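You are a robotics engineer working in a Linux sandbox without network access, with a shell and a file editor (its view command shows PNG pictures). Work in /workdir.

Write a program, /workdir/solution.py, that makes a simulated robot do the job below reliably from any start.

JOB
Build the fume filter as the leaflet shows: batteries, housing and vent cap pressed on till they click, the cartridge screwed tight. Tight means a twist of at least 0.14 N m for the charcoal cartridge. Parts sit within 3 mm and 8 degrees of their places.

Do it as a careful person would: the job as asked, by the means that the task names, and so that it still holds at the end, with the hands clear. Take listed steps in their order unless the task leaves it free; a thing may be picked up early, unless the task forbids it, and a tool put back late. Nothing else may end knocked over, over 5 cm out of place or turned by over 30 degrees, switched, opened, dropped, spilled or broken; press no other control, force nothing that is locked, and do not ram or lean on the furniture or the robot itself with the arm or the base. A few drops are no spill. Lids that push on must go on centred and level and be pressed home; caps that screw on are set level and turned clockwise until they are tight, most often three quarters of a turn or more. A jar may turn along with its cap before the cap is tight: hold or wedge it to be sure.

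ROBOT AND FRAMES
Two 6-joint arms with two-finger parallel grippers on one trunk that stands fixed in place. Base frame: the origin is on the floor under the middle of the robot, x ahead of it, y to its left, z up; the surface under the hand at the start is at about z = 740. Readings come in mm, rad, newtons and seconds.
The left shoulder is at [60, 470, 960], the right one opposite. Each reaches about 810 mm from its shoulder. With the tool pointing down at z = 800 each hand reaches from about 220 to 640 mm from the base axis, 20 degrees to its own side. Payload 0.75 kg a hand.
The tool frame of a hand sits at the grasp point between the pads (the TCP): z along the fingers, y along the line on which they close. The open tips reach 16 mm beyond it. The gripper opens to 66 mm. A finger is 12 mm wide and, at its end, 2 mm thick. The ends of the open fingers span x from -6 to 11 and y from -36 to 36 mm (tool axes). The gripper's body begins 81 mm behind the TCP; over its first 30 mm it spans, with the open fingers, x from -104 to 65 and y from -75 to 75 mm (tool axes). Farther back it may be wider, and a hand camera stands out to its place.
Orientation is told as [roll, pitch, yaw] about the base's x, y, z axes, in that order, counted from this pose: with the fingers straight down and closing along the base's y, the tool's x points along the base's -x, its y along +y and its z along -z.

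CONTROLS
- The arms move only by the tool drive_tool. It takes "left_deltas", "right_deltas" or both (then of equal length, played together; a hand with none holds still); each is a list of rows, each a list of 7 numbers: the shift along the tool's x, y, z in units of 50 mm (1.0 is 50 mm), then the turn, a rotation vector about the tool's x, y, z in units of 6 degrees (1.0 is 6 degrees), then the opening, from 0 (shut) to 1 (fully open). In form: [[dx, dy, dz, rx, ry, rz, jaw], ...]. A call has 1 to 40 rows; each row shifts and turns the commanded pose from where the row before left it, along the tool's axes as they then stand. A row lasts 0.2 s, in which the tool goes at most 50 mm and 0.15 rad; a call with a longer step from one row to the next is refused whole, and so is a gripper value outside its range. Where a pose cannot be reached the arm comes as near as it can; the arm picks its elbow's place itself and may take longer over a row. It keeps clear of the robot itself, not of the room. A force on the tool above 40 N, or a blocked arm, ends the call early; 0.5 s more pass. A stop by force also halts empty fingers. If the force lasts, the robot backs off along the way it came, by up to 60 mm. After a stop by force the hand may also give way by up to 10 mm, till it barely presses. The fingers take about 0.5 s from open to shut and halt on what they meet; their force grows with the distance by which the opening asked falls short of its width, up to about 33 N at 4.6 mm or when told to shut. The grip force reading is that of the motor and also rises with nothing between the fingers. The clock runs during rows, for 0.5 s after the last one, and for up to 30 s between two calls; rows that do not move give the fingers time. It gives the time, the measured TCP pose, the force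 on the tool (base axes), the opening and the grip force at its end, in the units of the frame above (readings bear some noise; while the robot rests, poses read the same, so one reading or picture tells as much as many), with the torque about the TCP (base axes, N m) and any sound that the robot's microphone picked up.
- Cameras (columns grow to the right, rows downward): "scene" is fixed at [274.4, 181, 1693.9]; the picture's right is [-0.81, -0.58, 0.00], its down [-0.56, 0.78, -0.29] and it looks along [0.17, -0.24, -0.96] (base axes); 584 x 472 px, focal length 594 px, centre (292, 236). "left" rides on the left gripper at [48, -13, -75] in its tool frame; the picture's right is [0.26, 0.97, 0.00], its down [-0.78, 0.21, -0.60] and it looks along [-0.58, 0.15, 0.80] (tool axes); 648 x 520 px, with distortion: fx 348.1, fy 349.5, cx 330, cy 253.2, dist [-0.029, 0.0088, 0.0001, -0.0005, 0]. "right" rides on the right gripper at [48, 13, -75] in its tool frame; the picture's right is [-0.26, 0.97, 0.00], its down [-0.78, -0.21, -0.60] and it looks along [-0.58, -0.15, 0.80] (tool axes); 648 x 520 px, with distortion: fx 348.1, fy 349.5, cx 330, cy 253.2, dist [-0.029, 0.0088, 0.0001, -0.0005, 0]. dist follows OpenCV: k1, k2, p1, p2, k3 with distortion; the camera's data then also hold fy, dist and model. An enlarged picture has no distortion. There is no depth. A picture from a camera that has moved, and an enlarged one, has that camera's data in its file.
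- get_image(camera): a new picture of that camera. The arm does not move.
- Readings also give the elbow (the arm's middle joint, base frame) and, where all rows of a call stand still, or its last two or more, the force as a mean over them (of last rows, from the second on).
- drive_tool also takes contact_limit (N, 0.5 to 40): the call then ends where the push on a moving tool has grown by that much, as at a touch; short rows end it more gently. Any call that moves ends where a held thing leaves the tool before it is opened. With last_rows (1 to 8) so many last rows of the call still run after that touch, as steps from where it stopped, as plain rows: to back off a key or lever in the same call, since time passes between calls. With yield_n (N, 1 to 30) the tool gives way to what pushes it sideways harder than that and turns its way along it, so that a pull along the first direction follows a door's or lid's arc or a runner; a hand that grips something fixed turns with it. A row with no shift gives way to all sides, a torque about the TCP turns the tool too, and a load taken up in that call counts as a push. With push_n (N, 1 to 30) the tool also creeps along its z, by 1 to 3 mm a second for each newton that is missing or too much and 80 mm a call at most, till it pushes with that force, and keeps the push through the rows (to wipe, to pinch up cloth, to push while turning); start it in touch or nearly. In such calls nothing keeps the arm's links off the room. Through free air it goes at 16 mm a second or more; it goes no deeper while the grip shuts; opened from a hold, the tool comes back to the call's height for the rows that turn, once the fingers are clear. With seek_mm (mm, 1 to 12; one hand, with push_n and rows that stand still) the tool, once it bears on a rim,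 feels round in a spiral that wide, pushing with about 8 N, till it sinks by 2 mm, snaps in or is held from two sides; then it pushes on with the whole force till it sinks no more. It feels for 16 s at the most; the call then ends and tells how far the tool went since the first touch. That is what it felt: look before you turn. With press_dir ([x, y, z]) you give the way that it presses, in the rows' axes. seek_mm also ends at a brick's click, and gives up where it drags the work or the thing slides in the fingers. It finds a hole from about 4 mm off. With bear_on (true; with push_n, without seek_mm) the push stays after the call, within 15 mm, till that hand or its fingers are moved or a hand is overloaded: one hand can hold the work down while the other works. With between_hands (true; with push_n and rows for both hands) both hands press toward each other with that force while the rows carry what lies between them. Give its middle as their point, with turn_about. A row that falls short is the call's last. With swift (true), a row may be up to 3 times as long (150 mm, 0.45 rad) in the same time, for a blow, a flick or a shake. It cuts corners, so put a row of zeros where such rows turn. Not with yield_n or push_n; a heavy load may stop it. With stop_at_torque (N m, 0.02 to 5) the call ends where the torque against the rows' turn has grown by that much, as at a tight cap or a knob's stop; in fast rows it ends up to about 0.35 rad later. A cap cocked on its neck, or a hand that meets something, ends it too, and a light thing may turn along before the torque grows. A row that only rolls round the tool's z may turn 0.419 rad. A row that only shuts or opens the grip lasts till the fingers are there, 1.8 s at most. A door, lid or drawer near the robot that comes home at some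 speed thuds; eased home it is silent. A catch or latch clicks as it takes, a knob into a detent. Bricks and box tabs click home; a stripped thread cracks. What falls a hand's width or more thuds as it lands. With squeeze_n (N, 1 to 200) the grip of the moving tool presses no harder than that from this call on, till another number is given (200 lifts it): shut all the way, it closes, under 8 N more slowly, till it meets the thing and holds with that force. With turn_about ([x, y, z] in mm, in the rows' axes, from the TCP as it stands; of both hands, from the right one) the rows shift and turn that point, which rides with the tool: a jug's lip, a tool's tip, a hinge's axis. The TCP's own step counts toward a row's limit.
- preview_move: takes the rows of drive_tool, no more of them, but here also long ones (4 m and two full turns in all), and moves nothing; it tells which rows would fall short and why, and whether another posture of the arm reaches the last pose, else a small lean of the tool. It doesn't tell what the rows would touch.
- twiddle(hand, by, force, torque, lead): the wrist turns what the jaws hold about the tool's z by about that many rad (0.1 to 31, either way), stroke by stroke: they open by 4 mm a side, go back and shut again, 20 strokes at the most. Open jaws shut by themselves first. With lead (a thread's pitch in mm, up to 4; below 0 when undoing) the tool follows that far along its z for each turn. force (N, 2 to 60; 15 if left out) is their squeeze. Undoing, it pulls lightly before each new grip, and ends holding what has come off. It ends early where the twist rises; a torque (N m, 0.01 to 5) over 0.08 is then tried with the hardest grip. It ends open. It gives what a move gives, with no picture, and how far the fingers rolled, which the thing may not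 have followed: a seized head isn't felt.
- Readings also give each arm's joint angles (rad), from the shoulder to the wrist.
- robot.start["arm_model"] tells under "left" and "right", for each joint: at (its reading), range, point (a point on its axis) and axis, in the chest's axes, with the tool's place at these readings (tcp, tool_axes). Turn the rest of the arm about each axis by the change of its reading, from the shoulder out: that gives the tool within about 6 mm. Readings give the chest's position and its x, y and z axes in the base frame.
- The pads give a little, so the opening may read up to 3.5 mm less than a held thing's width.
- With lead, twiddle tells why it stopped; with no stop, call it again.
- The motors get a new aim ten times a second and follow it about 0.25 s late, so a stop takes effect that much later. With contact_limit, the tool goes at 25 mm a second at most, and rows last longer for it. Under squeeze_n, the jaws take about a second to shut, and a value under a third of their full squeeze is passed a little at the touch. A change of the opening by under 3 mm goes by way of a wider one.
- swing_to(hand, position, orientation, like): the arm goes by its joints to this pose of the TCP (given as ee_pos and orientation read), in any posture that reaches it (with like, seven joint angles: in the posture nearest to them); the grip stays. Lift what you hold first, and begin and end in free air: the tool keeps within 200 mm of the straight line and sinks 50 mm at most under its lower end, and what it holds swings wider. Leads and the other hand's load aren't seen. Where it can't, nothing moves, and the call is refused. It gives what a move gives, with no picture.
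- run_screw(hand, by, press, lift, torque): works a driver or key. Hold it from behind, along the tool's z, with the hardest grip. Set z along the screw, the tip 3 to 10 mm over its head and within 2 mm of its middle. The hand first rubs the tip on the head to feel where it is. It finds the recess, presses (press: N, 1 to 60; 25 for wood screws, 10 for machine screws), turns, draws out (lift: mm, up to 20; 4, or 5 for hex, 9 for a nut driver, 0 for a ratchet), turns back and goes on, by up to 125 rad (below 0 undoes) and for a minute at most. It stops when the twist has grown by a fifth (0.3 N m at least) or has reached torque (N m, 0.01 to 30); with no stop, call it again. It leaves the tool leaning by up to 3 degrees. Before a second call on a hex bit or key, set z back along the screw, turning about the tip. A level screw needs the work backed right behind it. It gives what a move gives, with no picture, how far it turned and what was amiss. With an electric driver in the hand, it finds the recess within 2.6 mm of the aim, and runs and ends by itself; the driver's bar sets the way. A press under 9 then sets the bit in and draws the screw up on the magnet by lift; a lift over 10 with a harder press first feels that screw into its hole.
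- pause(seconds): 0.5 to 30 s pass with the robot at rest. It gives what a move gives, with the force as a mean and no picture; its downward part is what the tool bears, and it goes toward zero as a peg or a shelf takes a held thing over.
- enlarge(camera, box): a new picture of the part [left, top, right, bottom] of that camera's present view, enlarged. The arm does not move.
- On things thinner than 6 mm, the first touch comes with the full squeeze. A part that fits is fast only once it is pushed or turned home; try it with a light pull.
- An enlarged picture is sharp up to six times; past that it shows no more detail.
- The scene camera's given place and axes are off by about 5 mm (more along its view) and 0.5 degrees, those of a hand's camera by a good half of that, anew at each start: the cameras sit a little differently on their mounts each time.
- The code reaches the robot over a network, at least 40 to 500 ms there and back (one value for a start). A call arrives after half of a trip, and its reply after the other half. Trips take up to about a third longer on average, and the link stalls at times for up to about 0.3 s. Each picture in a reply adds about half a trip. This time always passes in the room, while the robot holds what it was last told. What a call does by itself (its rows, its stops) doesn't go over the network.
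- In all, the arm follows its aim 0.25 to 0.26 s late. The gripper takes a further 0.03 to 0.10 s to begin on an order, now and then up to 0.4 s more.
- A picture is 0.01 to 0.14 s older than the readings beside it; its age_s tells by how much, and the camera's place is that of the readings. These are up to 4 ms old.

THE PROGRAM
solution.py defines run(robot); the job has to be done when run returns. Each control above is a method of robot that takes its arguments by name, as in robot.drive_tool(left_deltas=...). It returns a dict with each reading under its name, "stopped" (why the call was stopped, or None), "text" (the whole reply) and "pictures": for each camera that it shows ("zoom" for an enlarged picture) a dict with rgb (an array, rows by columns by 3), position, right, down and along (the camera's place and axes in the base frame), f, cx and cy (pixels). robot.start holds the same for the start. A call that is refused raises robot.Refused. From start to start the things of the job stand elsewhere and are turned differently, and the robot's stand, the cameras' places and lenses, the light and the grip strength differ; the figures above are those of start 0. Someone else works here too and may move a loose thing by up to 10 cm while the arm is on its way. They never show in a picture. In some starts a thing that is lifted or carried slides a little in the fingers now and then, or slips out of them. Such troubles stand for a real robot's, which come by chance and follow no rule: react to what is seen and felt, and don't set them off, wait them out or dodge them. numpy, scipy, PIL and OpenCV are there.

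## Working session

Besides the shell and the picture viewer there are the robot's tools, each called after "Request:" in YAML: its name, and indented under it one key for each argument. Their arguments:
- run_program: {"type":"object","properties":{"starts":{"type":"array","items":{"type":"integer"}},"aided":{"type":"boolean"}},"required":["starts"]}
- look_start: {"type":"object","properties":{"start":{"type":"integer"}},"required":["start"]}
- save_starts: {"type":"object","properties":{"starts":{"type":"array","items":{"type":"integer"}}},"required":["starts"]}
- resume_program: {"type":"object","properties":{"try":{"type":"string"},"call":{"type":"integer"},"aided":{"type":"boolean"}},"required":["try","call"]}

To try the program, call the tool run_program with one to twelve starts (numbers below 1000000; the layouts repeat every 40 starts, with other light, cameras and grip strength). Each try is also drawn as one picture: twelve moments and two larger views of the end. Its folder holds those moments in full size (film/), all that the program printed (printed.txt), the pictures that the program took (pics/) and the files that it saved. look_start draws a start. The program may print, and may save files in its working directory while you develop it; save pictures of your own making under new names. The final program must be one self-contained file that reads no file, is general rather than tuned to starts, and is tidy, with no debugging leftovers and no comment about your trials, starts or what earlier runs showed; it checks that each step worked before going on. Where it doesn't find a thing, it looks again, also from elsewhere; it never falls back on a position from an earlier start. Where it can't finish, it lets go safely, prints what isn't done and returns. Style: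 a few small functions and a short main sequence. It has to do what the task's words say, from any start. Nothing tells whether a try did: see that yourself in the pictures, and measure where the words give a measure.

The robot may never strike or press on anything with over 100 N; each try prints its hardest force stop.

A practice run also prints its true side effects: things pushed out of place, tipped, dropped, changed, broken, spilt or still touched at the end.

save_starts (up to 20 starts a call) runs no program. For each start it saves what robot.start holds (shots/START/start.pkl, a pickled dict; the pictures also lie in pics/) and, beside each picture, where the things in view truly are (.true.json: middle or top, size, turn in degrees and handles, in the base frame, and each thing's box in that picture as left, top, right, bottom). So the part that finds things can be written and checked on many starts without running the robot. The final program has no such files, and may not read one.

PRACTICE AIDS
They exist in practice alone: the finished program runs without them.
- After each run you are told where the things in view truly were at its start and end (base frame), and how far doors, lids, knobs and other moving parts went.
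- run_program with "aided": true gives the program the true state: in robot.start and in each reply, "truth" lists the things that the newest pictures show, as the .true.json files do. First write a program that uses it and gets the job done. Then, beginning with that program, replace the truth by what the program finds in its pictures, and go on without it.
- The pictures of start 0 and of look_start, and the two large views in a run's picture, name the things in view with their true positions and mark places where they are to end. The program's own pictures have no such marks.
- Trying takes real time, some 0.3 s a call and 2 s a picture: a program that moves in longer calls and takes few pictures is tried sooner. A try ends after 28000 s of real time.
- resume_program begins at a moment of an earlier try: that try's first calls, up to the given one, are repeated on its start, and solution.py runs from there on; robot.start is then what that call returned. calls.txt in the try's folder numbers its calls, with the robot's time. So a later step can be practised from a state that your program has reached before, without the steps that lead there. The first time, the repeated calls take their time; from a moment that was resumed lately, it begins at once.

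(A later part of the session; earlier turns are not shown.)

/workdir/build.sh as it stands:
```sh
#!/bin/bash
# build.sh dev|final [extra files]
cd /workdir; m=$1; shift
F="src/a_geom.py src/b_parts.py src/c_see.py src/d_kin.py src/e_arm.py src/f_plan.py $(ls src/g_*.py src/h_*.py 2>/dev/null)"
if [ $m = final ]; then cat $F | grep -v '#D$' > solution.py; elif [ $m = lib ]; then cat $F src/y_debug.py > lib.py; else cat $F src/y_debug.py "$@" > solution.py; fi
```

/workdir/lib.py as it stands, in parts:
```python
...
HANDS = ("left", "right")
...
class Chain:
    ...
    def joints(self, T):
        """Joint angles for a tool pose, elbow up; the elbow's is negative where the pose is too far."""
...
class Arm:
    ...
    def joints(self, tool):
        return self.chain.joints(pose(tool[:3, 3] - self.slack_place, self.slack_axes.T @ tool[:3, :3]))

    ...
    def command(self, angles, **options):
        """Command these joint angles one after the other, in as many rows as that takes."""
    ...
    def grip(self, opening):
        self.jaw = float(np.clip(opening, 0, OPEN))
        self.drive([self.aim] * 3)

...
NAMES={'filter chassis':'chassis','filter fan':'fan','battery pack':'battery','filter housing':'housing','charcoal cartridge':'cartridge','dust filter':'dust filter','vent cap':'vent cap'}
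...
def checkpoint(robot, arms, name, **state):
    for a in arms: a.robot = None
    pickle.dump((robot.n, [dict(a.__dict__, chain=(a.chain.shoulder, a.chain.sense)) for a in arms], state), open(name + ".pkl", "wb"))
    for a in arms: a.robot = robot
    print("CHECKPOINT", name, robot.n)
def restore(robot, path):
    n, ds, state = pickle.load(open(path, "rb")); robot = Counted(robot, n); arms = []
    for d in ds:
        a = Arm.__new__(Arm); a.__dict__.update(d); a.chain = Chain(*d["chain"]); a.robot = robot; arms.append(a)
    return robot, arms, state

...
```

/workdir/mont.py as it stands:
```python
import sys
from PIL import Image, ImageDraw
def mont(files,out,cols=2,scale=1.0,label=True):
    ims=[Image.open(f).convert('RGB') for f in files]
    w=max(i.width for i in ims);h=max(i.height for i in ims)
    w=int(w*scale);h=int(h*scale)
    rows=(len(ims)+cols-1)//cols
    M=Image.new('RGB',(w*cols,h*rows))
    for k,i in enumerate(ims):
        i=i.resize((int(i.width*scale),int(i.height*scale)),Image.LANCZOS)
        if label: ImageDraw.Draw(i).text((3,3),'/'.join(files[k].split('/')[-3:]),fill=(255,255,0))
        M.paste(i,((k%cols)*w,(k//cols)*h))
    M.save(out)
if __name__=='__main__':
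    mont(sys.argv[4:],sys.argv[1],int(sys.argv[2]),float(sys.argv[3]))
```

```bash
cd /workdir && cat src/h_job.py src/y_debug.py exp5.py
```

```text
# ---------------------------------------------------------------- what the hand's camera tells

def best_fit(view, pieces, starts, prior, spread, blockers, **options):
    return max((refine(view, pieces, T, prior, spread, blockers, **options) for T in starts), key=lambda fit: fit[1])


def sight(arm, view, thing, blockers, reach):
    """Find a thing on the table near where the map has it, and correct the map and the arm's slack by it."""
    guess = inv(arm.tool @ arm.mount) @ thing.pose
    starts = [guess] + [T for _, T in slide(view, thing.pieces, guess, reach, blockers, 3 if reach > 30 else 1)]
    spread = [12, 12, 12, 0.05, 0.05, 0.1] if reach > 30 else [2, 2, 2, 0.01, 0.01, 0.015]
    T, score = best_fit(view, thing.pieces, starts, guess, spread, blockers)
    if thing.name == "vent cap":
        T, score = best_fit(view, thing.pieces, [T @ spin(deg(a)) for a in (0, -7.5, 7.5)], guess, spread[:5] + [1], blockers)
    DEBUG_draw(view, [(thing.pieces, T, blockers)], "see " + thing.name)  #D
    if score < (0.5 if reach > 30 else 0.3):
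        raise Trouble(f"the {thing.name} is not where it was")
    seen = arm.tool @ arm.mount @ T
    turned = thing.kind.sides == ROUND or abs(wrap(yaw_of(seen) - yaw_of(thing.pose))) > deg(8)
    tool = flat(0, 0, yaw_of(seen if turned else thing.pose)) @ inv(T) @ inv(arm.mount)
    before = thing.pose  #D
    thing.pose = flat(*(arm.read[:2, 3] - tool[:2, 3]), yaw_of(seen if turned else thing.pose))
    arm.fix(thing.pose @ inv(T) @ inv(arm.mount))
    print("      sight", thing.name, "%.2f" % score, "moved", show(inv(before) @ thing.pose), "slack", show(pose(arm.slack_place, arm.slack_axes)))  #D


def in_hand(arm, view, thing, hold):
    """Where a part now sits between the fingers. It can slide along the pads and turn about the line they close on."""
    pads = inv(hold) @ shift(z=PADS)
    axes = np.array([twist(pads @ untwist(v) @ inv(pads)) for v in np.eye(6) * 1e-3]).T * 1e3
    own = np.diag([0, 0, 0, 0, 0, 0.01 * (thing.kind.sides == ROUND)])
    tight, wide = (axes @ np.diag(np.square([mm, 0.3, mm, 0.006, rad, 0.006])) @ axes.T + own for mm, rad in ((0.7, 0.015), (6, 0.2)))
    guess, blockers = inv(arm.mount) @ hold, [arm.fingers()]
    T, score = refine(view, thing.pieces, guess, guess, tight, blockers, (4, 3, 2, 2))
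    if score < 0.92:
        starts = [guess] + [U for _, U in slide(view, thing.pieces, guess, 40, blockers, 2)]
        other = best_fit(view, thing.pieces, starts, guess, wide, blockers)
        T, score = other if other[1] > max(score + 0.1, 0.72) else (T, score)
    DEBUG_draw(view, [(thing.pieces, T, blockers)], "held " + thing.name)  #D
    print("      held", thing.name, "%.2f" % score, "change", show(inv(guess) @ T), "width", arm.width)  #D
    if score < 0.3 or arm.width < 15:
        raise Trouble(f"the {thing.name} is not in the hand")
    return arm.mount @ T


def miss(error):
    """Sideways millimetres and radians of an error in a part's pose."""
    return norm(error[:2, 3]), norm(turn_of(error))


# ---------------------------------------------------------------- taking and placing

def carry(arm, goal, things, load=np.zeros((0, 3))):
    """Lift the hand over what stands along its way, go to above the goal, and come down to it."""
    points = np.vstack([hand_points(OPEN), load])
    if norm(goal[:2, 3] - arm.tool[:2, 3]) < 25 and norm(turn_of(inv(goal) @ arm.tool)) < 0.2:
        return arm.move(goal)
    trace = np.array([arm.chain.tool(q)[:2, 3] for q in arm.arc(goal)])
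    top = max([0] + [thing.top for thing in things if norm(trace - thing.pose[:2, 3]).min() < thing.radius + 100])
    start, end = (shift(z=max(TABLE + top + 25 - apply(T, points)[:, 2].min(), 0)) @ T for T in (arm.tool, goal))
    if norm(start[:3, 3] - arm.tool[:3, 3]) > 1:
        arm.move(start, 20)
    arm.travel(arm.arc(end))
    if norm(end[:3, 3] - goal[:3, 3]) > 1:
        arm.move(goal, 20)


def park(arm, things):
    home = flat(250, arm.chain.shoulder[1] * 0.9, 0, 1000) @ pose(axes=DOWN)
    if norm(arm.tool[:3, 3] - home[:3, 3]) > 40:
        carry(arm, home, things)


def pick(grasp, thing, others):
    """Take a part from the table. Returns its pose in the tool's frame."""
    arm, grip = grasp.arm, grasp.grip
    thing.pose, over = grasp.start, thing.top - grip.tips + 7

    def goal(rise):
        return shift(z=rise) @ thing.pose @ inv(grasp.hold)

    arm.jaw = min(grip.width + (12 if grip.ledge else 20), OPEN)
    carry(arm, goal(over) @ shift(z=-30), [thing, *others])
    sight(arm, arm.view(), thing, [arm.fingers()], 70)
    for rise in (over, 4 * grip.ledge):
        for _ in range(4):
            arm.move(goal(rise), 8)
            sight(arm, arm.view(), thing, [arm.fingers()], 24)
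            error = inv(grasp.hold) @ inv(goal(rise)) @ arm.tool @ grasp.hold
            print("    pick", thing.name, rise, show(error))  #D
            if miss(error)[0] < 2 and miss(error)[1] < deg(2) and (rise or abs(error[2, 3]) < 2.5):
                break
    if grip.ledge:
        arm.follow(arm.line(goal(-2), 3), relax=False)
        arm.rest()
    offset = twist(inv(arm.tool) @ goal(0)) * (1, 0, 1, 0, 1, 0)
    arm.grip(0)
    arm.grip(0)
    print("    gripped", arm.width, arm.reply[arm.hand + "_grasp_force"])  #D
    if abs(arm.width + 1.2 - grip.width) > 3:
        raise Trouble(f"the fingers missed the {thing.name}")
    arm.move(shift(z=15) @ arm.tool)
    return in_hand(arm, arm.view(), thing, untwist(offset) @ grasp.hold)


def let_go(arm, rise):
    arm.rest()
    arm.grip(arm.width + 9)
    arm.move(shift(z=rise) @ arm.tool)


def set_down(arm, thing, hold, spot, others):
    """Stand a held part on the mat."""
    carry(arm, shift(z=12) @ spot @ inv(hold), others, apply(hold, thing.pieces[0].points))
    hold = in_hand(arm, arm.view(), thing, hold)
    arm.follow(arm.line(shift(z=-4) @ spot @ inv(hold), 4), relax=False)
    stands = arm.tool @ hold
    print("    set down", show(inv(spot) @ stands), arm.reply[arm.hand + "_contact_force"])  #D
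    if stands[2, 3] > TABLE + 9:
        raise Trouble(f"something lies where the {thing.name} was to stand")
    thing.pose = flat(*stands[:2, 3], yaw_of(stands))
    let_go(arm, 45)


def look(arm, thing, hold, base, seat, reach=20):
    """Take one picture of the held part and the assembly. Returns the part's pose in the hand."""
    view = arm.view()
    hold = in_hand(arm, view, thing, hold)
    sight(arm, view, base, [arm.fingers(), (thing.pieces, inv(arm.mount) @ hold, 1.0)], reach)
    print("    look", thing.name, show(inv(base.pose @ seat) @ arm.tool @ hold), arm.reply[arm.hand + "_contact_force"])  #D
    return hold


def line_up(arm, thing, hold, base, seat, others):
    """Bring a held part to just above its seat. Returns its pose in the hand.

    The housing hides what is under it, so it looks from either side and then goes by the readings.
    """
    def goal(rise, aside=0.0):
        return shift(z=rise) @ base.pose @ seat @ inv(hold) @ shift(y=aside)

    clear = max(base.top - seat[2, 3], thing.kind.entry) + 8
    aside = -48 * np.sign(arm.mount[1, 3]) * (thing.name == "housing")
    carry(arm, goal(clear, aside) @ shift(z=-20), [base, *others], apply(hold, thing.pieces[0].points))
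    hold = look(arm, thing, hold, base, seat, 70)
    if aside:
        marks = []
        for side in (aside, -aside):
            arm.move(goal(clear, side))
            hold = look(arm, thing, hold, base, seat)
            marks.append(base.pose)
        base.pose = between(*marks, 0.5)
    arm.move(goal(clear))
    for _ in range(6):
        arm.move(goal(thing.kind.entry + 4), 8)
        hold = hold if aside else look(arm, thing, hold, base, seat)
        error = miss(inv(base.pose @ seat) @ arm.tool @ hold)
        print("    line_up", show(inv(base.pose @ seat) @ arm.tool @ hold))  #D
        if error[0] < 0.8 and error[1] < deg(1.2):
            break
    return hold


def insert(arm, thing, hold, base, seat, others):
    """Lower a held part into its seat and, if it is one that clicks, press it till it does."""
    for _ in range(5):
        hold = line_up(arm, thing, hold, base, seat, others)
        arm.sounds = ""
        arm.follow(arm.line(shift(z=-1) @ base.pose @ seat @ inv(hold), 2.5), relax=False)
        print("    DOWN", thing.name, show(inv(base.pose @ seat) @ arm.tool @ hold), arm.reply[arm.hand + "_contact_force"], arm.sounds)  #D
        if thing.name != "housing":
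            hold = look(arm, thing, hold, base, seat)
        if (inv(base.pose @ seat) @ arm.tool @ hold)[2, 3] < thing.kind.inside:
            for force in np.arange(3, thing.kind.press + 1, 3):
                if "snap" in arm.sounds or not arm.push([force]):
                    break
                print("    force", force, show(inv(base.pose @ seat) @ arm.tool @ hold), arm.reply[arm.hand + "_contact_force"], arm.sounds)  #D
            if "snap" in arm.sounds or not thing.kind.press:
                return hold
        print("    MISSED")  #D
        arm.move(shift(z=thing.kind.entry + 8) @ arm.tool)
    raise Trouble(f"the {thing.name} does not go in")


import pickle, time
np.set_printoptions(precision=1, suppress=True, linewidth=200)
KNOWN = ("clock", "left_", "right_", "chest", "left joints", "right joints", "stops so far")
LOG = []
def DEBUG_reply(arm):
    extra = [l for l in arm.reply["text"].split("\n") if not l.startswith(KNOWN)]
    if extra and arm.reply["clock"] > 0: print("      >>", arm.reply["clock"], arm.hand, extra)
def DEBUG_draw(view, items, name):
    im = view.rgb.astype("u1")
    for pieces, T, blockers in items:
        o = Outline(view, pieces, T, blockers)
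        if len(o.points) == 0: continue
        off, q = match(view, o, 2)
        for p, f, w in zip(o.pixels, off, q):
            cv2.circle(im, tuple(int(x) for x in np.rint(p)), 1, (0, 255, 255) if w > 0 and abs(f) < 1.3 else (255, 0, 0), -1)
    LOG.append(name)
    print("  #%d" % len(LOG), end="")
    pickle.dump((dict(rgb=cv2.imencode(".png", view.rgb.astype("u1"))[1], focal=view.focal, centre=view.centre, bend=view.bend, pose=view.pose),
                 [([(p.points, p.tint, p.solid) for p in pieces], T, [([(p.points, p.tint, p.solid) for p in b], U, m) for b, U, m in bl]) for pieces, T, bl in items]), open("e%03d.pkl" % len(LOG), "wb"))
    cv2.imwrite("d%03d_%s.jpg" % (len(LOG), name.replace(" ", "_")), im[..., ::-1])
def show(T):
    v = twist(T); return "[%.1f %.1f %.1f | %.1f %.1f %.1f]" % (*v[:3], *np.degrees(v[3:]))
def desc(g):
    if g.arm is None: return 'NONE'
    lean=np.degrees(np.arcsin(g.hold[0,2]));q=[g.arm.joints(T@inv(g.hold))[2] for T in (g.start,g.end)]
    return '%.1f%s%d/%d(%.1f,%.1f)'%(g.cost,g.arm.hand[0].upper(),round(-lean),g.grip.width,*q)
NAMES={'filter chassis':'chassis','filter fan':'fan','battery pack':'battery','filter housing':'housing','charcoal cartridge':'cartridge','dust filter':'dust filter','vent cap':'vent cap'}
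class Counted:
    def __init__(s, robot, n=0): s.r, s.n, s.start, s.Refused = robot, n, robot.start, robot.Refused
    def __getattr__(s, k):
        f = getattr(s.r, k)
        def g(**kw):
            s.n += 1; return f(**kw)
        return g
def checkpoint(robot, arms, name, **state):
    for a in arms: a.robot = None
    pickle.dump((robot.n, [dict(a.__dict__, chain=(a.chain.shoulder, a.chain.sense)) for a in arms], state), open(name + ".pkl", "wb"))
    for a in arms: a.robot = robot
    print("CHECKPOINT", name, robot.n)
def restore(robot, path):
    n, ds, state = pickle.load(open(path, "rb")); robot = Counted(robot, n); arms = []
    for d in ds:
        a = Arm.__new__(Arm); a.__dict__.update(d); a.chain = Chain(*d["chain"]); a.robot = robot; arms.append(a)
    return robot, arms, state

def DEBUG_load(path):
    d, items = pickle.load(open(path, "rb")); A = d["pose"]
    v = View(dict(rgb=cv2.imdecode(d["rgb"], 1), f=d["focal"][0], fy=d["focal"][1], cx=d["centre"][0], cy=d["centre"][1], dist=d["bend"], position=A[:3, 3], right=A[:3, 0], down=A[:3, 1], along=A[:3, 2]))
    P, T, bl = items[0]
    return v, [Piece(*p) for p in P], T, [([Piece(*p) for p in b], U, m) for b, U, m in bl]

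def truth(robot, cam='scene'):
    return [t for t in robot.get_image(camera=cam)['truth'] if t['name'] in NAMES]
def tell(robot, cam):
    print('TRUTH', [(NAMES[t['name']], t['centre'], t['yaw'], t['tilt'], t['foot_top_z']) for t in truth(robot, cam)])
def zoom(robot, arm, P, half, tag):
    v=View(robot.start['pictures']['scene']);c=apply(inv(v.pose),P);u=v.project(c);w=half*v.focal[0]/c[2];u=np.clip(u,(w,w*.8),v.size-(w,w*.8))
    r=robot.enlarge(camera='scene',box=[int(x) for x in (u[0]-w,u[1]-w*.8,u[0]+w,u[1]+w*.8)]);cv2.imwrite(tag+'.jpg',r['pictures']['zoom']['rgb'][...,::-1])
def resurvey(robot,arms,base,loose):
    for a in arms: park(a,[base,*loose])
    T=[t for t in truth(robot) if t['foot_top_z'][0]<745]
    loose[:]=[Thing(NAMES[t['name']],flat(*t['centre'][:2],deg(t['yaw']))) for t in T if 'chassis' not in t['name']]
    t=[t for t in T if 'chassis' in t['name']][0];base.pose=flat(*t['centre'][:2],deg(t['yaw']))
def transfer(arms,g,t,others):
    for a in arms:
        if a is not g.arm: park(a,[t,*others])
    return pick(g,t,others)
def recover(robot,arms,base,loose,e):
    print('TROUBLE',e)
    for a in arms:
        if a.jaw==0:
            tell(robot,a.hand)
            if a.width>15 and 'left the tool' not in str(e): raise e
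            a.grip(OPEN);a.move(shift(z=50)@a.tool)
    resurvey(robot,arms,base,loose)
def mount(robot, arms, name, seat, base, loose):
    for _ in range(6):
      try:
        if name in('fan','cartridge') and awkwardness(arms,base,['fan','battery','housing'] if name=='fan' else [name])>(3 if name=='fan' else 1.2):
            g=better_place(arms,base,loose);print('PLAN move',desc(g));set_down(g.arm,base,transfer(arms,g,base,loose),g.end,loose);tell(robot,g.arm.hand)
        (c,g,direct),t=min(((route(arms,t,base.pose@seat,[u for u in loose if u is not t],base),t) for t in loose if t.name==name),key=lambda r:r[0][0]);others=[u for u in loose if u is not t];arm=g.arm
        print('PLAN',name,desc(g),direct,robot.n)
        s=inv(base.pose)@g.end
        hold=transfer(arms,g,t,[base,*others])
        if direct: return arm,t,insert(arm,t,hold,base,s,others),s
        set_down(arm,t,hold,g.end,[base,*others]);tell(robot,arm.hand)
      except Trouble as e: recover(robot,arms,base,loose,e)
def run(robot):
    robot=Counted(robot);arms=[Arm(robot,h) for h in HANDS]
    for a in arms:
        print(a.calibrate(View(robot.start['pictures'][a.hand])),show(a.mount));park(a,[])
    base=Thing('chassis',None);loose=[];resurvey(robot,arms,base,loose)
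    for name in list(KINDS)[1:5]:
        for seat in KINDS[name].seats:
            arm,t,hold,s=mount(robot,arms,name,seat,base,loose)
            loose.remove(t)
            if name=='cartridge':
                checkpoint(robot,arms,'cart',base=base.pose,loose=[(u.name,u.pose) for u in loose],hold=hold,s=s,hand=arm.hand)
                tell(robot,arm.hand);return
            let_go(arm,40);base.add(t,s);tell(robot,arm.hand)
```

```bash
cd /workdir && ls runs runs/011_start13 | head -80; tail -30 runs/011_start13/printed.txt; cat log.sh m.sh; tail -5 runs/011_start13/calls.txt
```

```text
runs:
002_start0
003_start0
004_start0
005_start0
005_start4
005_start5
006_start5
007_start1
007_start5
008_start14
009_start1
009_start13
009_start9
010_start1
010_start13
011_start13
011_start3

runs/011_start13:
calls.txt
cart.pkl
d001_see_fan.jpg
d002_see_fan.jpg
d003_see_fan.jpg
d004_held_fan.jpg
d005_held_fan.jpg
d006_see_chassis.jpg
d007_held_fan.jpg
d008_see_chassis.jpg
d009_held_fan.jpg
d010_see_chassis.jpg
d011_see_battery.jpg
d012_see_battery.jpg
d013_see_battery.jpg
d014_held_battery.jpg
d015_held_battery.jpg
d016_see_chassis.jpg
d017_held_battery.jpg
d018_see_chassis.jpg
d019_held_battery.jpg
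d020_see_chassis.jpg
d021_held_battery.jpg
d022_see_chassis.jpg
d023_held_battery.jpg
d024_see_chassis.jpg
d025_held_battery.jpg
d026_see_chassis.jpg
d027_held_battery.jpg
d028_see_chassis.jpg
d029_held_battery.jpg
d030_see_chassis.jpg
d031_held_battery.jpg
d032_see_chassis.jpg
d033_held_battery.jpg
d034_see_chassis.jpg
d035_see_battery.jpg
d036_see_battery.jpg
d037_see_battery.jpg
d038_held_battery.jpg
d039_held_battery.jpg
d040_see_chassis.jpg
d041_held_battery.jpg
d042_see_chassis.jpg
d043_held_battery.jpg
d044_see_chassis.jpg
d045_held_battery.jpg
d046_see_chassis.jpg
d047_held_battery.jpg
d048_see_chassis.jpg
d049_held_battery.jpg
d050_see_chassis.jpg
d051_held_battery.jpg
d052_see_chassis.jpg
d053_held_battery.jpg
d054_see_chassis.jpg
d055_held_battery.jpg
d056_see_chassis.jpg
d057_held_battery.jpg
d058_see_chassis.jpg
TRUTH [('chassis', [330.0, -1.0, 750.0], 128.0, 0, [740.0, 761.0]), ('fan', [330.0, -2.0, 761.0], 38.0, 0, [751.0, 771.0]), ('dust filter', [297.0, 144.0, 750.0], -94.0, 0, [740.0, 760.0]), ('battery', [302.0, 34.0, 763.0], -52.0, 1, [751.0, 774.0]), ('battery', [358.0, -37.0, 763.0], -52.0, 1, [751.0, 774.0]), ('housing', [330.0, -1.0, 771.0], 129.0, 0, [751.0, 791.0]), ('cartridge', [443.0, -139.0, 768.0], 168.0, 0, [740.0, 797.0]), ('vent cap', [299.0, -158.0, 752.0], 63.0, 0, [740.0, 765.0])]
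PLAN cartridge 1.0R0/50(1.4,1.0) True 174
  #82      sight cartridge 0.67 moved [1.0 3.6 0.0 | 0.0 0.0 -0.5] slack [0.0 -0.0 -1.7 | -0.7 1.0 -2.8]
  #83      sight cartridge 0.71 moved [-0.2 -0.1 0.0 | 0.0 0.0 -0.0] slack [0.0 0.0 -1.3 | -0.8 1.1 -2.8]
    pick cartridge 38 [-1.0 1.0 0.4 | -0.0 0.2 0.3]
  #84      sight cartridge 0.73 moved [0.2 0.0 0.0 | 0.0 0.0 -0.0] slack [-0.0 0.0 -1.1 | -0.9 1.2 -2.8]
    pick cartridge 0 [-0.8 0.8 -0.6 | 0.1 0.2 -0.0]
    gripped 48.5 33.1
  #85      held cartridge 0.68 change [0.0 0.1 -0.2 | -0.1 -0.1 0.5] width 48.5
  #86      held cartridge 0.78 change [-0.0 -0.0 0.0 | -0.0 -0.0 0.2] width 48.5
  #87      sight chassis 0.84 moved [0.5 7.8 0.0 | 0.0 0.0 0.0] slack [-0.0 0.0 -2.6 | -1.5 0.9 -2.8]
    look cartridge [7.5 -5.7 37.4 | -0.8 0.4 0.1] [2.8, 3.8, -0.7]
  #88      held cartridge 0.77 change [-0.0 -0.0 -0.0 | -0.0 0.0 0.6] width 48.5
  #89      sight chassis 0.81 moved [0.0 -0.2 0.0 | 0.0 0.0 0.0] slack [0.0 -0.0 -2.6 | -1.4 0.9 -2.7]
    look cartridge [0.5 -0.8 15.9 | 0.0 -0.1 0.6] [-1.0, -1.3, -2.2]
    line_up [0.5 -0.8 15.9 | 0.0 -0.1 0.6]
  #90      held cartridge 0.78 change [-0.0 0.0 -0.0 | -0.0 0.0 0.2] width 48.5
  #91      sight chassis 0.83 moved [0.3 -0.3 0.0 | 0.0 0.0 0.0] slack [0.0 -0.0 -2.6 | -1.4 0.9 -2.8]
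    look cartridge [-0.4 -1.2 13.1 | -0.2 -0.0 0.2] [-0.7, -1.0, -2.1]
    line_up [-0.4 -1.2 13.1 | -0.2 -0.0 0.2]
  #92      held cartridge 0.77 change [0.0 -0.0 0.0 | -0.0 -0.0 0.2] width 48.5
  #93      sight chassis 0.83 moved [-0.3 0.1 0.0 | 0.0 0.0 0.0] slack [0.0 0.0 -2.5 | -1.5 0.9 -2.8]
    look cartridge [0.4 0.3 16.1 | 0.1 0.0 0.0] [-4.5, -6.0, -2.5]
    line_up [0.4 0.3 16.1 | 0.1 0.0 0.0]
    DOWN cartridge [0.7 -0.0 6.6 | -0.2 -0.2 0.0] [2.7, 2.9, 16.5] 
  #94      held cartridge 0.77 change [-0.2 0.0 0.0 | 0.1 0.5 0.0] width 48.5
  #95      sight chassis 0.82 moved [0.2 -0.3 0.0 | 0.0 0.0 0.0] slack [0.0 0.0 -2.5 | -1.4 0.9 -2.7]
    look cartridge [0.1 -0.1 6.6 | -0.1 0.2 0.1] [2.7, 2.9, 16.5]
CHECKPOINT cart 198
TRUTH [('chassis', [330.0, -1.0, 750.0], 128.0, 0, [740.0, 761.0]), ('fan', [330.0, -2.0, 761.0], 38.0, 0, [751.0, 771.0]), ('dust filter', [297.0, 144.0, 750.0], -94.0, 0, [740.0, 760.0]), ('battery', [302.0, 34.0, 763.0], -52.0, 1, [751.0, 774.0]), ('battery', [358.0, -37.0, 763.0], -52.0, 1, [751.0, 774.0]), ('housing', [330.0, -1.0, 771.0], 129.0, 0, [751.0, 791.0]), ('cartridge', [330.0, -1.0, 818.0], -165.0, 0, [789.0, 846.0]), ('vent cap', [299.0, -158.0, 752.0], 63.0, 0, [740.0, 765.0])]
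#!/bin/bash
# log.sh run [pattern]: compact log
grep -E "${2:-PLAN|TROUBLE|TRUTH|force|>>|Error|CHECK|DONE}" /workdir/runs/$1/printed.txt | cut -c1-${3:-200}
#!/bin/bash
# m.sh run cols scale pattern...
d=$1; c=$2; s=$3; shift 3; f=""
for p in "$@"; do f="$f $(ls runs/$d/$p)"; done
python3 mont.py tmp/a.png $c $s $f
195 283.6 s drive_tool
196 283.7 s get_image
197 286.5 s drive_tool
198 286.6 s get_image
199 287.1 s get_image
```

View /workdir/start0/pics/000_scene.png

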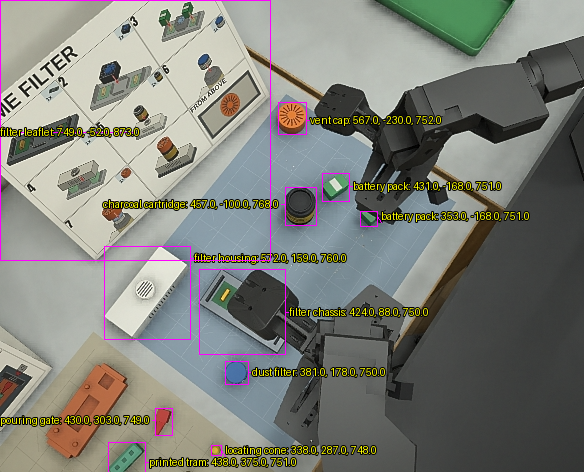

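```bash
cd /workdir && cat > exp6.py <<'EOF'

def truth(robot, cam='scene'):
    return [t for t in robot.get_image(camera=cam)['truth'] if t['name'] in NAMES]
def tell(robot, cam):
    print('TRUTH', [(NAMES[t['name']], t['centre'], t['yaw'], t['tilt'], t['foot_top_z']) for t in truth(robot, cam) if NAMES[t['name']] in ('chassis','cartridge','housing')])
def run(robot):
    robot,arms,st=restore(robot,'/workdir/runs/011_start13/cart.pkl')
    arm=arms[HANDS.index(st['hand'])]
    np.set_printoptions(precision=3)
    print(arm.chain.joints(arm.read), robot.start['text'])
    print([t for t in truth(robot,arm.hand) if 'cartridge' in t['name']])
    q=arm.led.copy()
    for k in range(40):
        if q[5]+0.25>3.0: break
        qs=[q+np.r_[0,0,0,0,0,a] for a in (0.0625,0.125,0.1875,0.25)]
        q=qs[-1]
        ok=arm.command(qs,stop_at_torque=0.15)
        r=arm.reply
        print(k,ok,arm.chain.joints(arm.read)[5].round(3),q[5].round(3),r[arm.hand+'_ee_pos'],r[arm.hand+'_contact_force'],r[arm.hand+'_wrist_torque'],arm.width)
        if k%2==1 or not ok: tell(robot,arm.hand)
        if not ok: break
    print(r['text'])
    checkpoint(robot,arms,'cart2',**st)
EOF
./build.sh dev exp6.py
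```

```text
(no output)
```

Request:
resume_program:
  try: "011_start13"
  call: 198
  aided: true

```text
start 13: the program ran to its end; ended at 305 s after 19 calls; force stops 0; side effects: fume can is still touched; picture: runs/012_start13/film.png
truly, at the start (base frame, mm): filter chassis middle [330.0, -1.0, 750.0], turned 129.0 degrees; filter fan middle [458.0, 105.0, 750.0], turned 88.0 degrees; dust filter middle [297.0, 144.0, 750.0], turned -94.0 degrees; battery pack middle [453.0, -65.0, 751.0], turned -62.0 degrees; battery pack middle [556.0, -146.0, 751.0], turned -134.0 degrees; filter housing middle [565.0, -17.0, 760.0], turned 97.0 degrees; charcoal cartridge middle [443.0, -139.0, 768.0], turned 168.0 degrees; vent cap middle [299.0, -158.0, 752.0], turned 63.0 degrees; locating cone middle [338.0, 287.0, 748.0], turned 90.0 degrees; pouring gate middle [430.0, 303.0, 749.0], turned -70.0 degrees; locating cone middle [350.0, 341.0, 748.0], turned 90.0 degrees; locating cone middle [338.0, 395.0, 748.0], turned 90.0 degrees; printed tram middle [438.0, 375.0, 751.0], turned -98.0 degrees; parting bed middle [533.0, 355.0, 751.0], turned -87.0 degrees
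truly, at the end (base frame, mm): filter chassis middle [330.0, -1.0, 750.0], turned 128.0 degrees; filter fan middle [330.0, -2.0, 761.0], turned 38.0 degrees; dust filter middle [297.0, 144.0, 750.0], turned -94.0 degrees; battery pack middle [302.0, 34.0, 763.0], turned -52.0 degrees; filter housing middle [330.0, -1.0, 771.0], turned 129.0 degrees; charcoal cartridge middle [330.0, -1.0, 816.0], turned 23.0 degrees; vent cap middle [299.0, -158.0, 752.0], turned 63.0 degrees; locating cone middle [338.0, 395.0, 748.0], turned 90.0 degrees; locating cone middle [350.0, 341.0, 748.0], turned 90.0 degrees; locating cone middle [338.0, 287.0, 748.0], turned 90.0 degrees; printed tram middle [438.0, 375.0, 751.0], turned -98.0 degrees; pouring gate middle [430.0, 303.0, 749.0], turned -70.0 degrees; parting bed middle [533.0, 355.0, 751.0], turned -87.0 degrees; filter leaflet middle [752.0, -44.0, 873.0], turned -92.0 degrees
0.964 [327.1, 2.9, 831.2] [-1.7, -3.6, 12.9] [-0.29, 0.0, 0.02] 48.1
TRUTH [('chassis', [330.0, -1.0, 750.0], 128.0, 0, [740.0, 761.0]), ('housing', [330.0, -1.0, 771.0], 129.0, 0, [751.0, 791.0]), ('cartridge', [330.0, -1.0, 817.0], 138.0, 0, [789.0, 846.0])]
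4 True 1.207 1.214 [327.0, 3.1, 831.1] [-3.7, -4.2, 8.5] [-0.42, 0.08, 0.02] 48.1
5 True 1.456 1.464 [327.0, 3.4, 831.0] [-2.5, -2.8, 7.5] [-0.43, 0.22, 0.01] 48.7
TRUTH [('chassis', [330.0, -1.0, 750.0], 128.0, 0, [740.0, 761.0]), ('housing', [330.0, -1.0, 771.0], 129.0, 0, [751.0, 791.0]), ('cartridge', [330.0, -1.0, 817.0], 110.0, 0, [788.0, 846.0])]
6 True 1.71 1.714 [327.2, 3.6, 830.9] [-1.7, -3.7, 8.0] [-0.43, 0.26, 0.06] 48.7
7 True 1.96 1.964 [327.6, 3.9, 830.7] [1.8, 4.6, 11.5] [-0.4, 0.31, 0.03] 48.7
TRUTH [('chassis', [330.0, -1.0, 750.0], 128.0, 0, [740.0, 761.0]), ('housing', [330.0, -1.0, 771.0], 129.0, 0, [751.0, 791.0]), ('cartridge', [330.0, -1.0, 817.0], 81.0, 0, [788.0, 845.0])]
8 True 2.208 2.214 [327.8, 4.0, 830.6] [-4.1, -5.2, 6.4] [0.23, -0.18, 0.01] 48.7
9 True 2.449 2.464 [328.1, 4.3, 830.5] [0.1, 0.2, 8.9] [-0.21, -0.39, 0.01] 48.7
TRUTH [('chassis', [330.0, -1.0, 750.0], 128.0, 0, [740.0, 761.0]), ('housing', [330.0, -1.0, 771.0], 129.0, 0, [751.0, 791.0]), ('cartridge', [331.0, -1.0, 816.0], 53.0, 0, [788.0, 845.0])]
10 True 2.704 2.714 [328.4, 4.3, 830.4] [2.3, 2.5, 8.9] [-0.33, -0.33, 0.03] 48.7
11 True 2.957 2.964 [328.5, 4.2, 830.2] [1.7, 2.9, 7.7] [-0.45, -0.33, -0.01] 48.7
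TRUTH [('chassis', [330.0, -1.0, 750.0], 128.0, 0, [740.0, 761.0]), ('housing', [330.0, -1.0, 771.0], 129.0, 0, [751.0, 791.0]), ('cartridge', [330.0, -1.0, 816.0], 23.0, 0, [788.0, 845.0])]
clock: 304.9
left_ee_pos: [249.0, 422.1, 999.4]
left_orientation: [-0.005, -0.005, 0.011]
left_contact_force: [0.0, 0.3, -0.4]
left_wrist_torque: [-0.03, 0.01, 0.0]
left_gripper_width: 64.2
left_grasp_force: 0.0
left_joint angles: [0.244, -0.538, 0.0, 2.271, 0.003, 1.401, 0.253]
left_elbow: [-38.4, 493.0, 1250.2]
right_ee_pos: [328.5, 4.2, 830.2]
right_orientation: [0.014, 0.044, -1.897]
right_contact_force: [1.7, 2.9, 7.7]
right_wrist_torque: [-0.45, -0.33, -0.01]
right_gripper_width: 48.7
right_grasp_force: 33.2
right_joint angles: [1.058, 0.782, 0.0, 1.133, -0.005, 1.182, 2.957]
right_elbow: [186.0, -249.1, 1129.7]
right joints allow a turn about the tool's z of: [0.0, -5.934]
chest position: [0.1, 0.1, 960.0]
chest axes: [[1.0, 0.0, 0.0001], [0.0, 1.0, -0.0001], [-0.0001, 0.0001, 1.0]]
CHECKPOINT cart2 217
```

```bash
cd /workdir && ls runs/012_start13 && tail -3 runs/012_start13/calls.txt && head -30 runs/012_start13/printed.txt | cut -c1-400
cat > exp6.py <<'EOF'

def truth(robot, cam='scene'):
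    return [t for t in robot.get_image(camera=cam)['truth'] if t['name'] in NAMES]
def tell(robot, cam):
    print('TRUTH', [(NAMES[t['name']], t['centre'], t['yaw'], t['tilt'], t['foot_top_z']) for t in truth(robot, cam) if NAMES[t['name']] in ('chassis','cartridge')])
def run(robot):
    robot,arms,st=restore(robot,'/workdir/runs/012_start13/cart2.pkl')
    arm=arms[HANDS.index(st['hand'])]
    np.set_printoptions(precision=3)
    q=arm.chain.joints(arm.aim)
    arm.grip(58)
    qs=[np.r_[q[:5],a] for a in np.linspace(q[5],-0.2,24)]
    arm.command(qs+qs[-1:]); q=qs[-1]
    arm.grip(0);arm.grip(0)
    tell(robot,arm.hand)
    for k in range(40):
        if q[5]+0.15>3.0: break
        qs=[q+np.r_[0,0,0,0,0,a] for a in (0.05,0.1,0.15)]
        q=qs[-1]
        ok=arm.command(qs,stop_at_torque=0.15)
        r=arm.reply
        print(k,ok,arm.chain.joints(arm.read)[5].round(3),q[5].round(3),r[arm.hand+'_ee_pos'],r[arm.hand+'_contact_force'],r[arm.hand+'_wrist_torque'],arm.width)
        if k%3==2 or not ok: tell(robot,arm.hand)
        if not ok or abs(r[arm.hand+'_wrist_torque'][2])>0.2: break
    print(r['text']); tell(robot,arm.hand)
    checkpoint(robot,arms,'cart3',**st)
EOF
./build.sh dev exp6.py
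```

```text
calls.txt
cart2.pkl
film
film.png
pics
printed.txt
solution.py
215 303.5 s drive_tool
216 304.9 s drive_tool
217 305.0 s get_image
[ 1.056  0.782  1.127 -0.002  1.202 -0.034] taken
[{'name': 'charcoal cartridge', 'centre': [330.0, -1.0, 818.0], 'size': [50.0, 49.0, 57.0], 'yaw': -165.0, 'tilt': 0, 'foot_top_z': [789.0, 846.0]}]
0 True 0.205 0.214 [327.5, 2.2, 831.4] [0.6, 2.3, 17.1] [-0.54, 0.11, 0.01] 48.1
1 True 0.46 0.464 [327.3, 2.4, 831.2] [0.3, 2.0, 15.6] [-0.67, 0.04, 0.03] 48.1
TRUTH [('chassis', [330.0, -1.0, 750.0], 128.0, 0, [740.0, 761.0]), ('housing', [330.0, -1.0, 771.0], 129.0, 0, [751.0, 791.0]), ('cartridge', [330.0, -1.0, 817.0], 167.0, 0, [789.0, 846.0])]
2 True 0.712 0.714 [327.3, 2.6, 831.4] [1.1, 2.4, 15.7] [-0.78, 0.24, 0.03] 48.1
3 True 0.961 0.964 [327.1, 2.9, 831.2] [-1.7, -3.6, 12.9] [-0.29, 0.0, 0.02] 48.1
TRUTH [('chassis', [330.0, -1.0, 750.0], 128.0, 0, [740.0, 761.0]), ('housing', [330.0, -1.0, 771.0], 129.0, 0, [751.0, 791.0]), ('cartridge', [330.0, -1.0, 817.0], 138.0, 0, [789.0, 846.0])]
4 True 1.207 1.214 [327.0, 3.1, 831.1] [-3.7, -4.2, 8.5] [-0.42, 0.08, 0.02] 48.1
5 True 1.456 1.464 [327.0, 3.4, 831.0] [-2.5, -2.8, 7.5] [-0.43, 0.22, 0.01] 48.7
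TRUTH [('chassis', [330.0, -1.0, 750.0], 128.0, 0, [740.0, 761.0]), ('housing', [330.0, -1.0, 771.0], 129.0, 0, [751.0, 791.0]), ('cartridge', [330.0, -1.0, 817.0], 110.0, 0, [788.0, 846.0])]
6 True 1.71 1.714 [327.2, 3.6, 830.9] [-1.7, -3.7, 8.0] [-0.43, 0.26, 0.06] 48.7
7 True 1.96 1.964 [327.6, 3.9, 830.7] [1.8, 4.6, 11.5] [-0.4, 0.31, 0.03] 48.7
TRUTH [('chassis', [330.0, -1.0, 750.0], 128.0, 0, [740.0, 761.0]), ('housing', [330.0, -1.0, 771.0], 129.0, 0, [751.0, 791.0]), ('cartridge', [330.0, -1.0, 817.0], 81.0, 0, [788.0, 845.0])]
8 True 2.208 2.214 [327.8, 4.0, 830.6] [-4.1, -5.2, 6.4] [0.23, -0.18, 0.01] 48.7
9 True 2.449 2.464 [328.1, 4.3, 830.5] [0.1, 0.2, 8.9] [-0.21, -0.39, 0.01] 48.7
TRUTH [('chassis', [330.0, -1.0, 750.0], 128.0, 0, [740.0, 761.0]), ('housing', [330.0, -1.0, 771.0], 129.0, 0, [751.0, 791.0]), ('cartridge', [331.0, -1.0, 816.0], 53.0, 0, [788.0, 845.0])]
10 True 2.704 2.714 [328.4, 4.3, 830.4] [2.3, 2.5, 8.9] [-0.33, -0.33, 0.03] 48.7
11 True 2.957 2.964 [328.5, 4.2, 830.2] [1.7, 2.9, 7.7] [-0.45, -0.33, -0.01] 48.7
TRUTH [('chassis', [330.0, -1.0, 750.0], 128.0, 0, [740.0, 761.0]), ('housing', [330.0, -1.0, 771.0], 129.0, 0, [751.0, 791.0]), ('cartridge', [330.0, -1.0, 816.0], 23.0, 0, [788.0, 845.0])]
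clock: 304.9
left_ee_pos: [249.0, 422.1, 999.4]
left_orientation: [-0.005, -0.005, 0.011]
left_contact_force: [0.0, 0.3, -0.4]
left_wrist_torque: [-0.03, 0.01, 0.0]
left_gripper_width: 64.2
left_grasp_force: 0.0
left_joint angles: [0.244, -0.538, 0.0, 2.271, 0.003, 1.401, 0.253]
left_elbow: [-38.4, 493.0, 1250.2]
right_ee_pos: [328.5, 4.2, 830.2]
```

Request:
resume_program:
  try: "012_start13"
  call: 217
  aided: true

```text
start 13: the program ran to its end; ended at 343 s after 34 calls; force stops 0; side effects: fume can is still touched; picture: runs/013_start13/film.png
truly, at the start (base frame, mm): filter chassis middle [330.0, -1.0, 750.0], turned 129.0 degrees; filter fan middle [458.0, 105.0, 750.0], turned 88.0 degrees; dust filter middle [297.0, 144.0, 750.0], turned -94.0 degrees; battery pack middle [453.0, -65.0, 751.0], turned -62.0 degrees; battery pack middle [556.0, -146.0, 751.0], turned -134.0 degrees; filter housing middle [565.0, -17.0, 760.0], turned 97.0 degrees; charcoal cartridge middle [443.0, -139.0, 768.0], turned 168.0 degrees; vent cap middle [299.0, -158.0, 752.0], turned 63.0 degrees; locating cone middle [338.0, 287.0, 748.0], turned 90.0 degrees; pouring gate middle [430.0, 303.0, 749.0], turned -70.0 degrees; locating cone middle [350.0, 341.0, 748.0], turned 90.0 degrees; locating cone middle [338.0, 395.0, 748.0], turned 90.0 degrees; printed tram middle [438.0, 375.0, 751.0], turned -98.0 degrees; parting bed middle [533.0, 355.0, 751.0], turned -87.0 degrees
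truly, at the end (base frame, mm): filter chassis middle [329.0, -5.0, 750.0], turned 130.0 degrees; dust filter middle [297.0, 144.0, 750.0], turned -94.0 degrees; filter housing middle [329.0, -5.0, 771.0], turned 130.0 degrees; charcoal cartridge middle [329.0, -5.0, 815.0], turned -156.0 degrees; vent cap middle [299.0, -158.0, 752.0], turned 63.0 degrees; locating cone middle [338.0, 395.0, 748.0], turned 90.0 degrees; locating cone middle [350.0, 341.0, 748.0], turned 90.0 degrees; locating cone middle [338.0, 287.0, 748.0], turned 90.0 degrees; printed tram middle [438.0, 375.0, 751.0], turned -98.0 degrees; pouring gate middle [430.0, 303.0, 749.0], turned -70.0 degrees; parting bed middle [533.0, 355.0, 751.0], turned -87.0 degrees; short mould wall middle [319.0, 755.0, 773.0], turned -90.0 degrees; filter leaflet middle [752.0, -44.0, 873.0], turned -92.0 degrees; short mould wall middle [365.0, 755.0, 773.0], turned -90.0 degrees; long mould wall middle [411.0, 755.0, 773.0], turned -90.0 degrees; slotted block middle [388.0, 755.0, 749.0], turned -90.0 degrees
artridge', [330.0, -2.0, 816.0], -53.0, 0, [787.0, 844.0])]
9 True 1.292 1.3 [325.2, 3.0, 820.6] [0.1, 1.9, 0.1] [0.35, 0.08, 0.03] 48.3
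10 True 1.443 1.45 [325.2, 3.3, 820.4] [-1.0, 1.6, 0.3] [0.34, -0.04, 0.02] 48.3
11 True 1.59 1.6 [325.4, 3.4, 820.3] [1.7, 6.3, 0.7] [0.18, -0.07, 0.04] 48.3
TRUTH [('chassis', [330.0, -2.0, 751.0], 128.0, 0, [740.0, 761.0]), ('cartridge', [330.0, -2.0, 815.0], -79.0, 0, [787.0, 844.0])]
12 True 1.741 1.75 [325.4, 3.4, 820.3] [-0.6, 2.2, -0.7] [0.38, -0.39, 0.09] 48.3
13 True 1.885 1.9 [325.6, 3.3, 820.2] [-0.1, 2.2, -0.4] [0.35, -0.39, 0.06] 48.3
14 True 2.039 2.05 [325.7, 3.2, 820.2] [-3.4, -4.5, -0.8] [0.41, -0.42, 0.04] 48.3
TRUTH [('chassis', [329.0, -3.0, 751.0], 129.0, 0, [740.0, 761.0]), ('cartridge', [329.0, -3.0, 815.0], -105.0, 0, [787.0, 844.0])]
15 True 2.188 2.2 [325.9, 3.1, 820.1] [-3.4, -4.2, -0.1] [0.4, -0.44, 0.03] 48.3
16 True 2.339 2.35 [326.1, 3.0, 820.0] [-1.3, -1.8, -0.4] [0.37, -0.44, 0.01] 48.3
17 True 2.487 2.5 [326.6, 2.9, 819.9] [-1.3, -2.5, 0.8] [0.32, -0.43, 0.03] 48.3
TRUTH [('chassis', [329.0, -4.0, 751.0], 130.0, 0, [740.0, 761.0]), ('cartridge', [329.0, -4.0, 815.0], -130.0, 0, [786.0, 844.0])]
18 True 2.638 2.65 [326.8, 2.5, 819.7] [3.3, 10.3, 6.2] [-0.2, -0.41, 0.05] 48.3
19 True 2.791 2.8 [327.0, 2.4, 819.7] [-1.6, -0.8, -0.4] [0.27, -0.38, 0.05] 48.3
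20 True 2.938 2.95 [327.1, 2.0, 819.7] [1.7, 4.5, 3.1] [0.14, -0.2, 0.06] 48.3
TRUTH [('chassis', [329.0, -5.0, 750.0], 130.0, 0, [740.0, 761.0]), ('cartridge', [329.0, -5.0, 815.0], -156.0, 0, [786.0, 843.0])]
clock: 342.4
left_ee_pos: [249.0, 422.1, 999.4]
left_orientation: [-0.005, -0.005, 0.011]
left_contact_force: [-0.5, 0.3, -0.3]
left_wrist_torque: [0.02, 0.01, 0.02]
left_gripper_width: 64.2
left_grasp_force: 0.1
left_joint angles: [0.244, -0.538, 0.0, 2.271, 0.003, 1.401, 0.253]
left_elbow: [-38.4, 493.0, 1250.2]
right_ee_pos: [327.1, 2.0, 819.7]
right_orientation: [0.009, 0.026, -1.879]
right_contact_force: [1.7, 4.5, 3.1]
right_wrist_torque: [0.14, -0.2, 0.06]
right_gripper_width: 48.3
right_grasp_force: 32.9
right_joint angles: [1.058, 0.801, 0.0, 1.134, -0.003, 1.18, 2.937]
right_elbow: [185.7, -244.2, 1123.8]
right joints allow a turn about the tool's z of: [0.0, -5.934]
chest position: [0.2, 0.1, 960.0]
chest axes: [[1.0, 0.0, 0.0], [0.0, 1.0, -0.0001], [0.0, 0.0001, 1.0]]
TRUTH [('chassis', [329.0, -5.0, 750.0], 130.0, 0, [740.0, 761.0]), ('cartridge', [329.0, -5.0, 815.0], -156.0, 0, [786.0, 843.0])]
CHECKPOINT cart3 251
```

```bash
cd /workdir && head -16 runs/013_start13/printed.txt | cut -c1-300; tail -2 runs/013_start13/calls.txt
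sed -i "s#012_start13/cart2.pkl#013_start13/cart3.pkl#; s#'cart3'#'cart4'#" exp6.py && ./build.sh dev exp6.py
```

```text
TRUTH [('chassis', [330.0, -1.0, 750.0], 128.0, 0, [740.0, 761.0]), ('cartridge', [330.0, -1.0, 816.0], 24.0, 0, [788.0, 845.0])]
0 True -0.061 -0.05 [326.9, 0.7, 821.1] [-0.7, -1.7, 3.2] [-0.13, -0.34, 0.05] 48.3
1 True 0.091 0.1 [326.6, 0.9, 821.0] [-0.7, -0.9, 2.5] [-0.17, -0.26, 0.05] 48.3
2 True 0.236 0.25 [326.3, 1.1, 820.9] [-1.7, -2.7, 2.2] [-0.23, -0.32, 0.02] 48.3
TRUTH [('chassis', [330.0, -1.0, 750.0], 128.0, 0, [740.0, 761.0]), ('cartridge', [330.0, -1.0, 816.0], -1.0, 0, [788.0, 845.0])]
3 True 0.386 0.4 [326.2, 1.5, 820.8] [1.6, 4.8, 3.6] [-0.36, -0.11, 0.05] 48.3
4 True 0.541 0.55 [326.0, 1.8, 820.7] [-0.8, 0.4, 2.4] [-0.04, -0.06, 0.05] 48.3
5 True 0.691 0.7 [325.7, 2.3, 820.9] [-5.0, -7.9, 0.8] [0.4, -0.29, 0.04] 48.3
TRUTH [('chassis', [330.0, -1.0, 750.0], 128.0, 0, [740.0, 761.0]), ('cartridge', [330.0, -1.0, 816.0], -27.0, 0, [787.0, 844.0])]
6 True 0.843 0.85 [325.5, 2.7, 820.8] [-1.6, -1.6, 0.0] [0.21, -0.14, 0.04] 48.3
7 True 0.993 1.0 [325.4, 2.6, 820.7] [0.2, 1.0, 0.8] [0.2, 0.13, 0.02] 48.3
8 True 1.14 1.15 [325.3, 2.8, 820.7] [-0.7, -0.4, 0.4] [0.32, -0.11, 0.01] 48.3
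TRUTH [('chassis', [330.0, -2.0, 750.0], 128.0, 0, [740.0, 761.0]), ('cartridge', [330.0, -2.0, 816.0], -53.0, 0, [787.0, 844.0])]
9 True 1.292 1.3 [325.2, 3.0, 820.6] [0.1, 1.9, 0.1] [0.35, 0.08, 0.03] 48.3
10 True 1.443 1.45 [325.2, 3.3, 820.4] [-1.0, 1.6, 0.3] [0.34, -0.04, 0.02] 48.3
11 True 1.59 1.6 [325.4, 3.4, 820.3] [1.7, 6.3, 0.7] [0.18, -0.07, 0.04] 48.3
250 342.5 s get_image
251 342.6 s get_image
```

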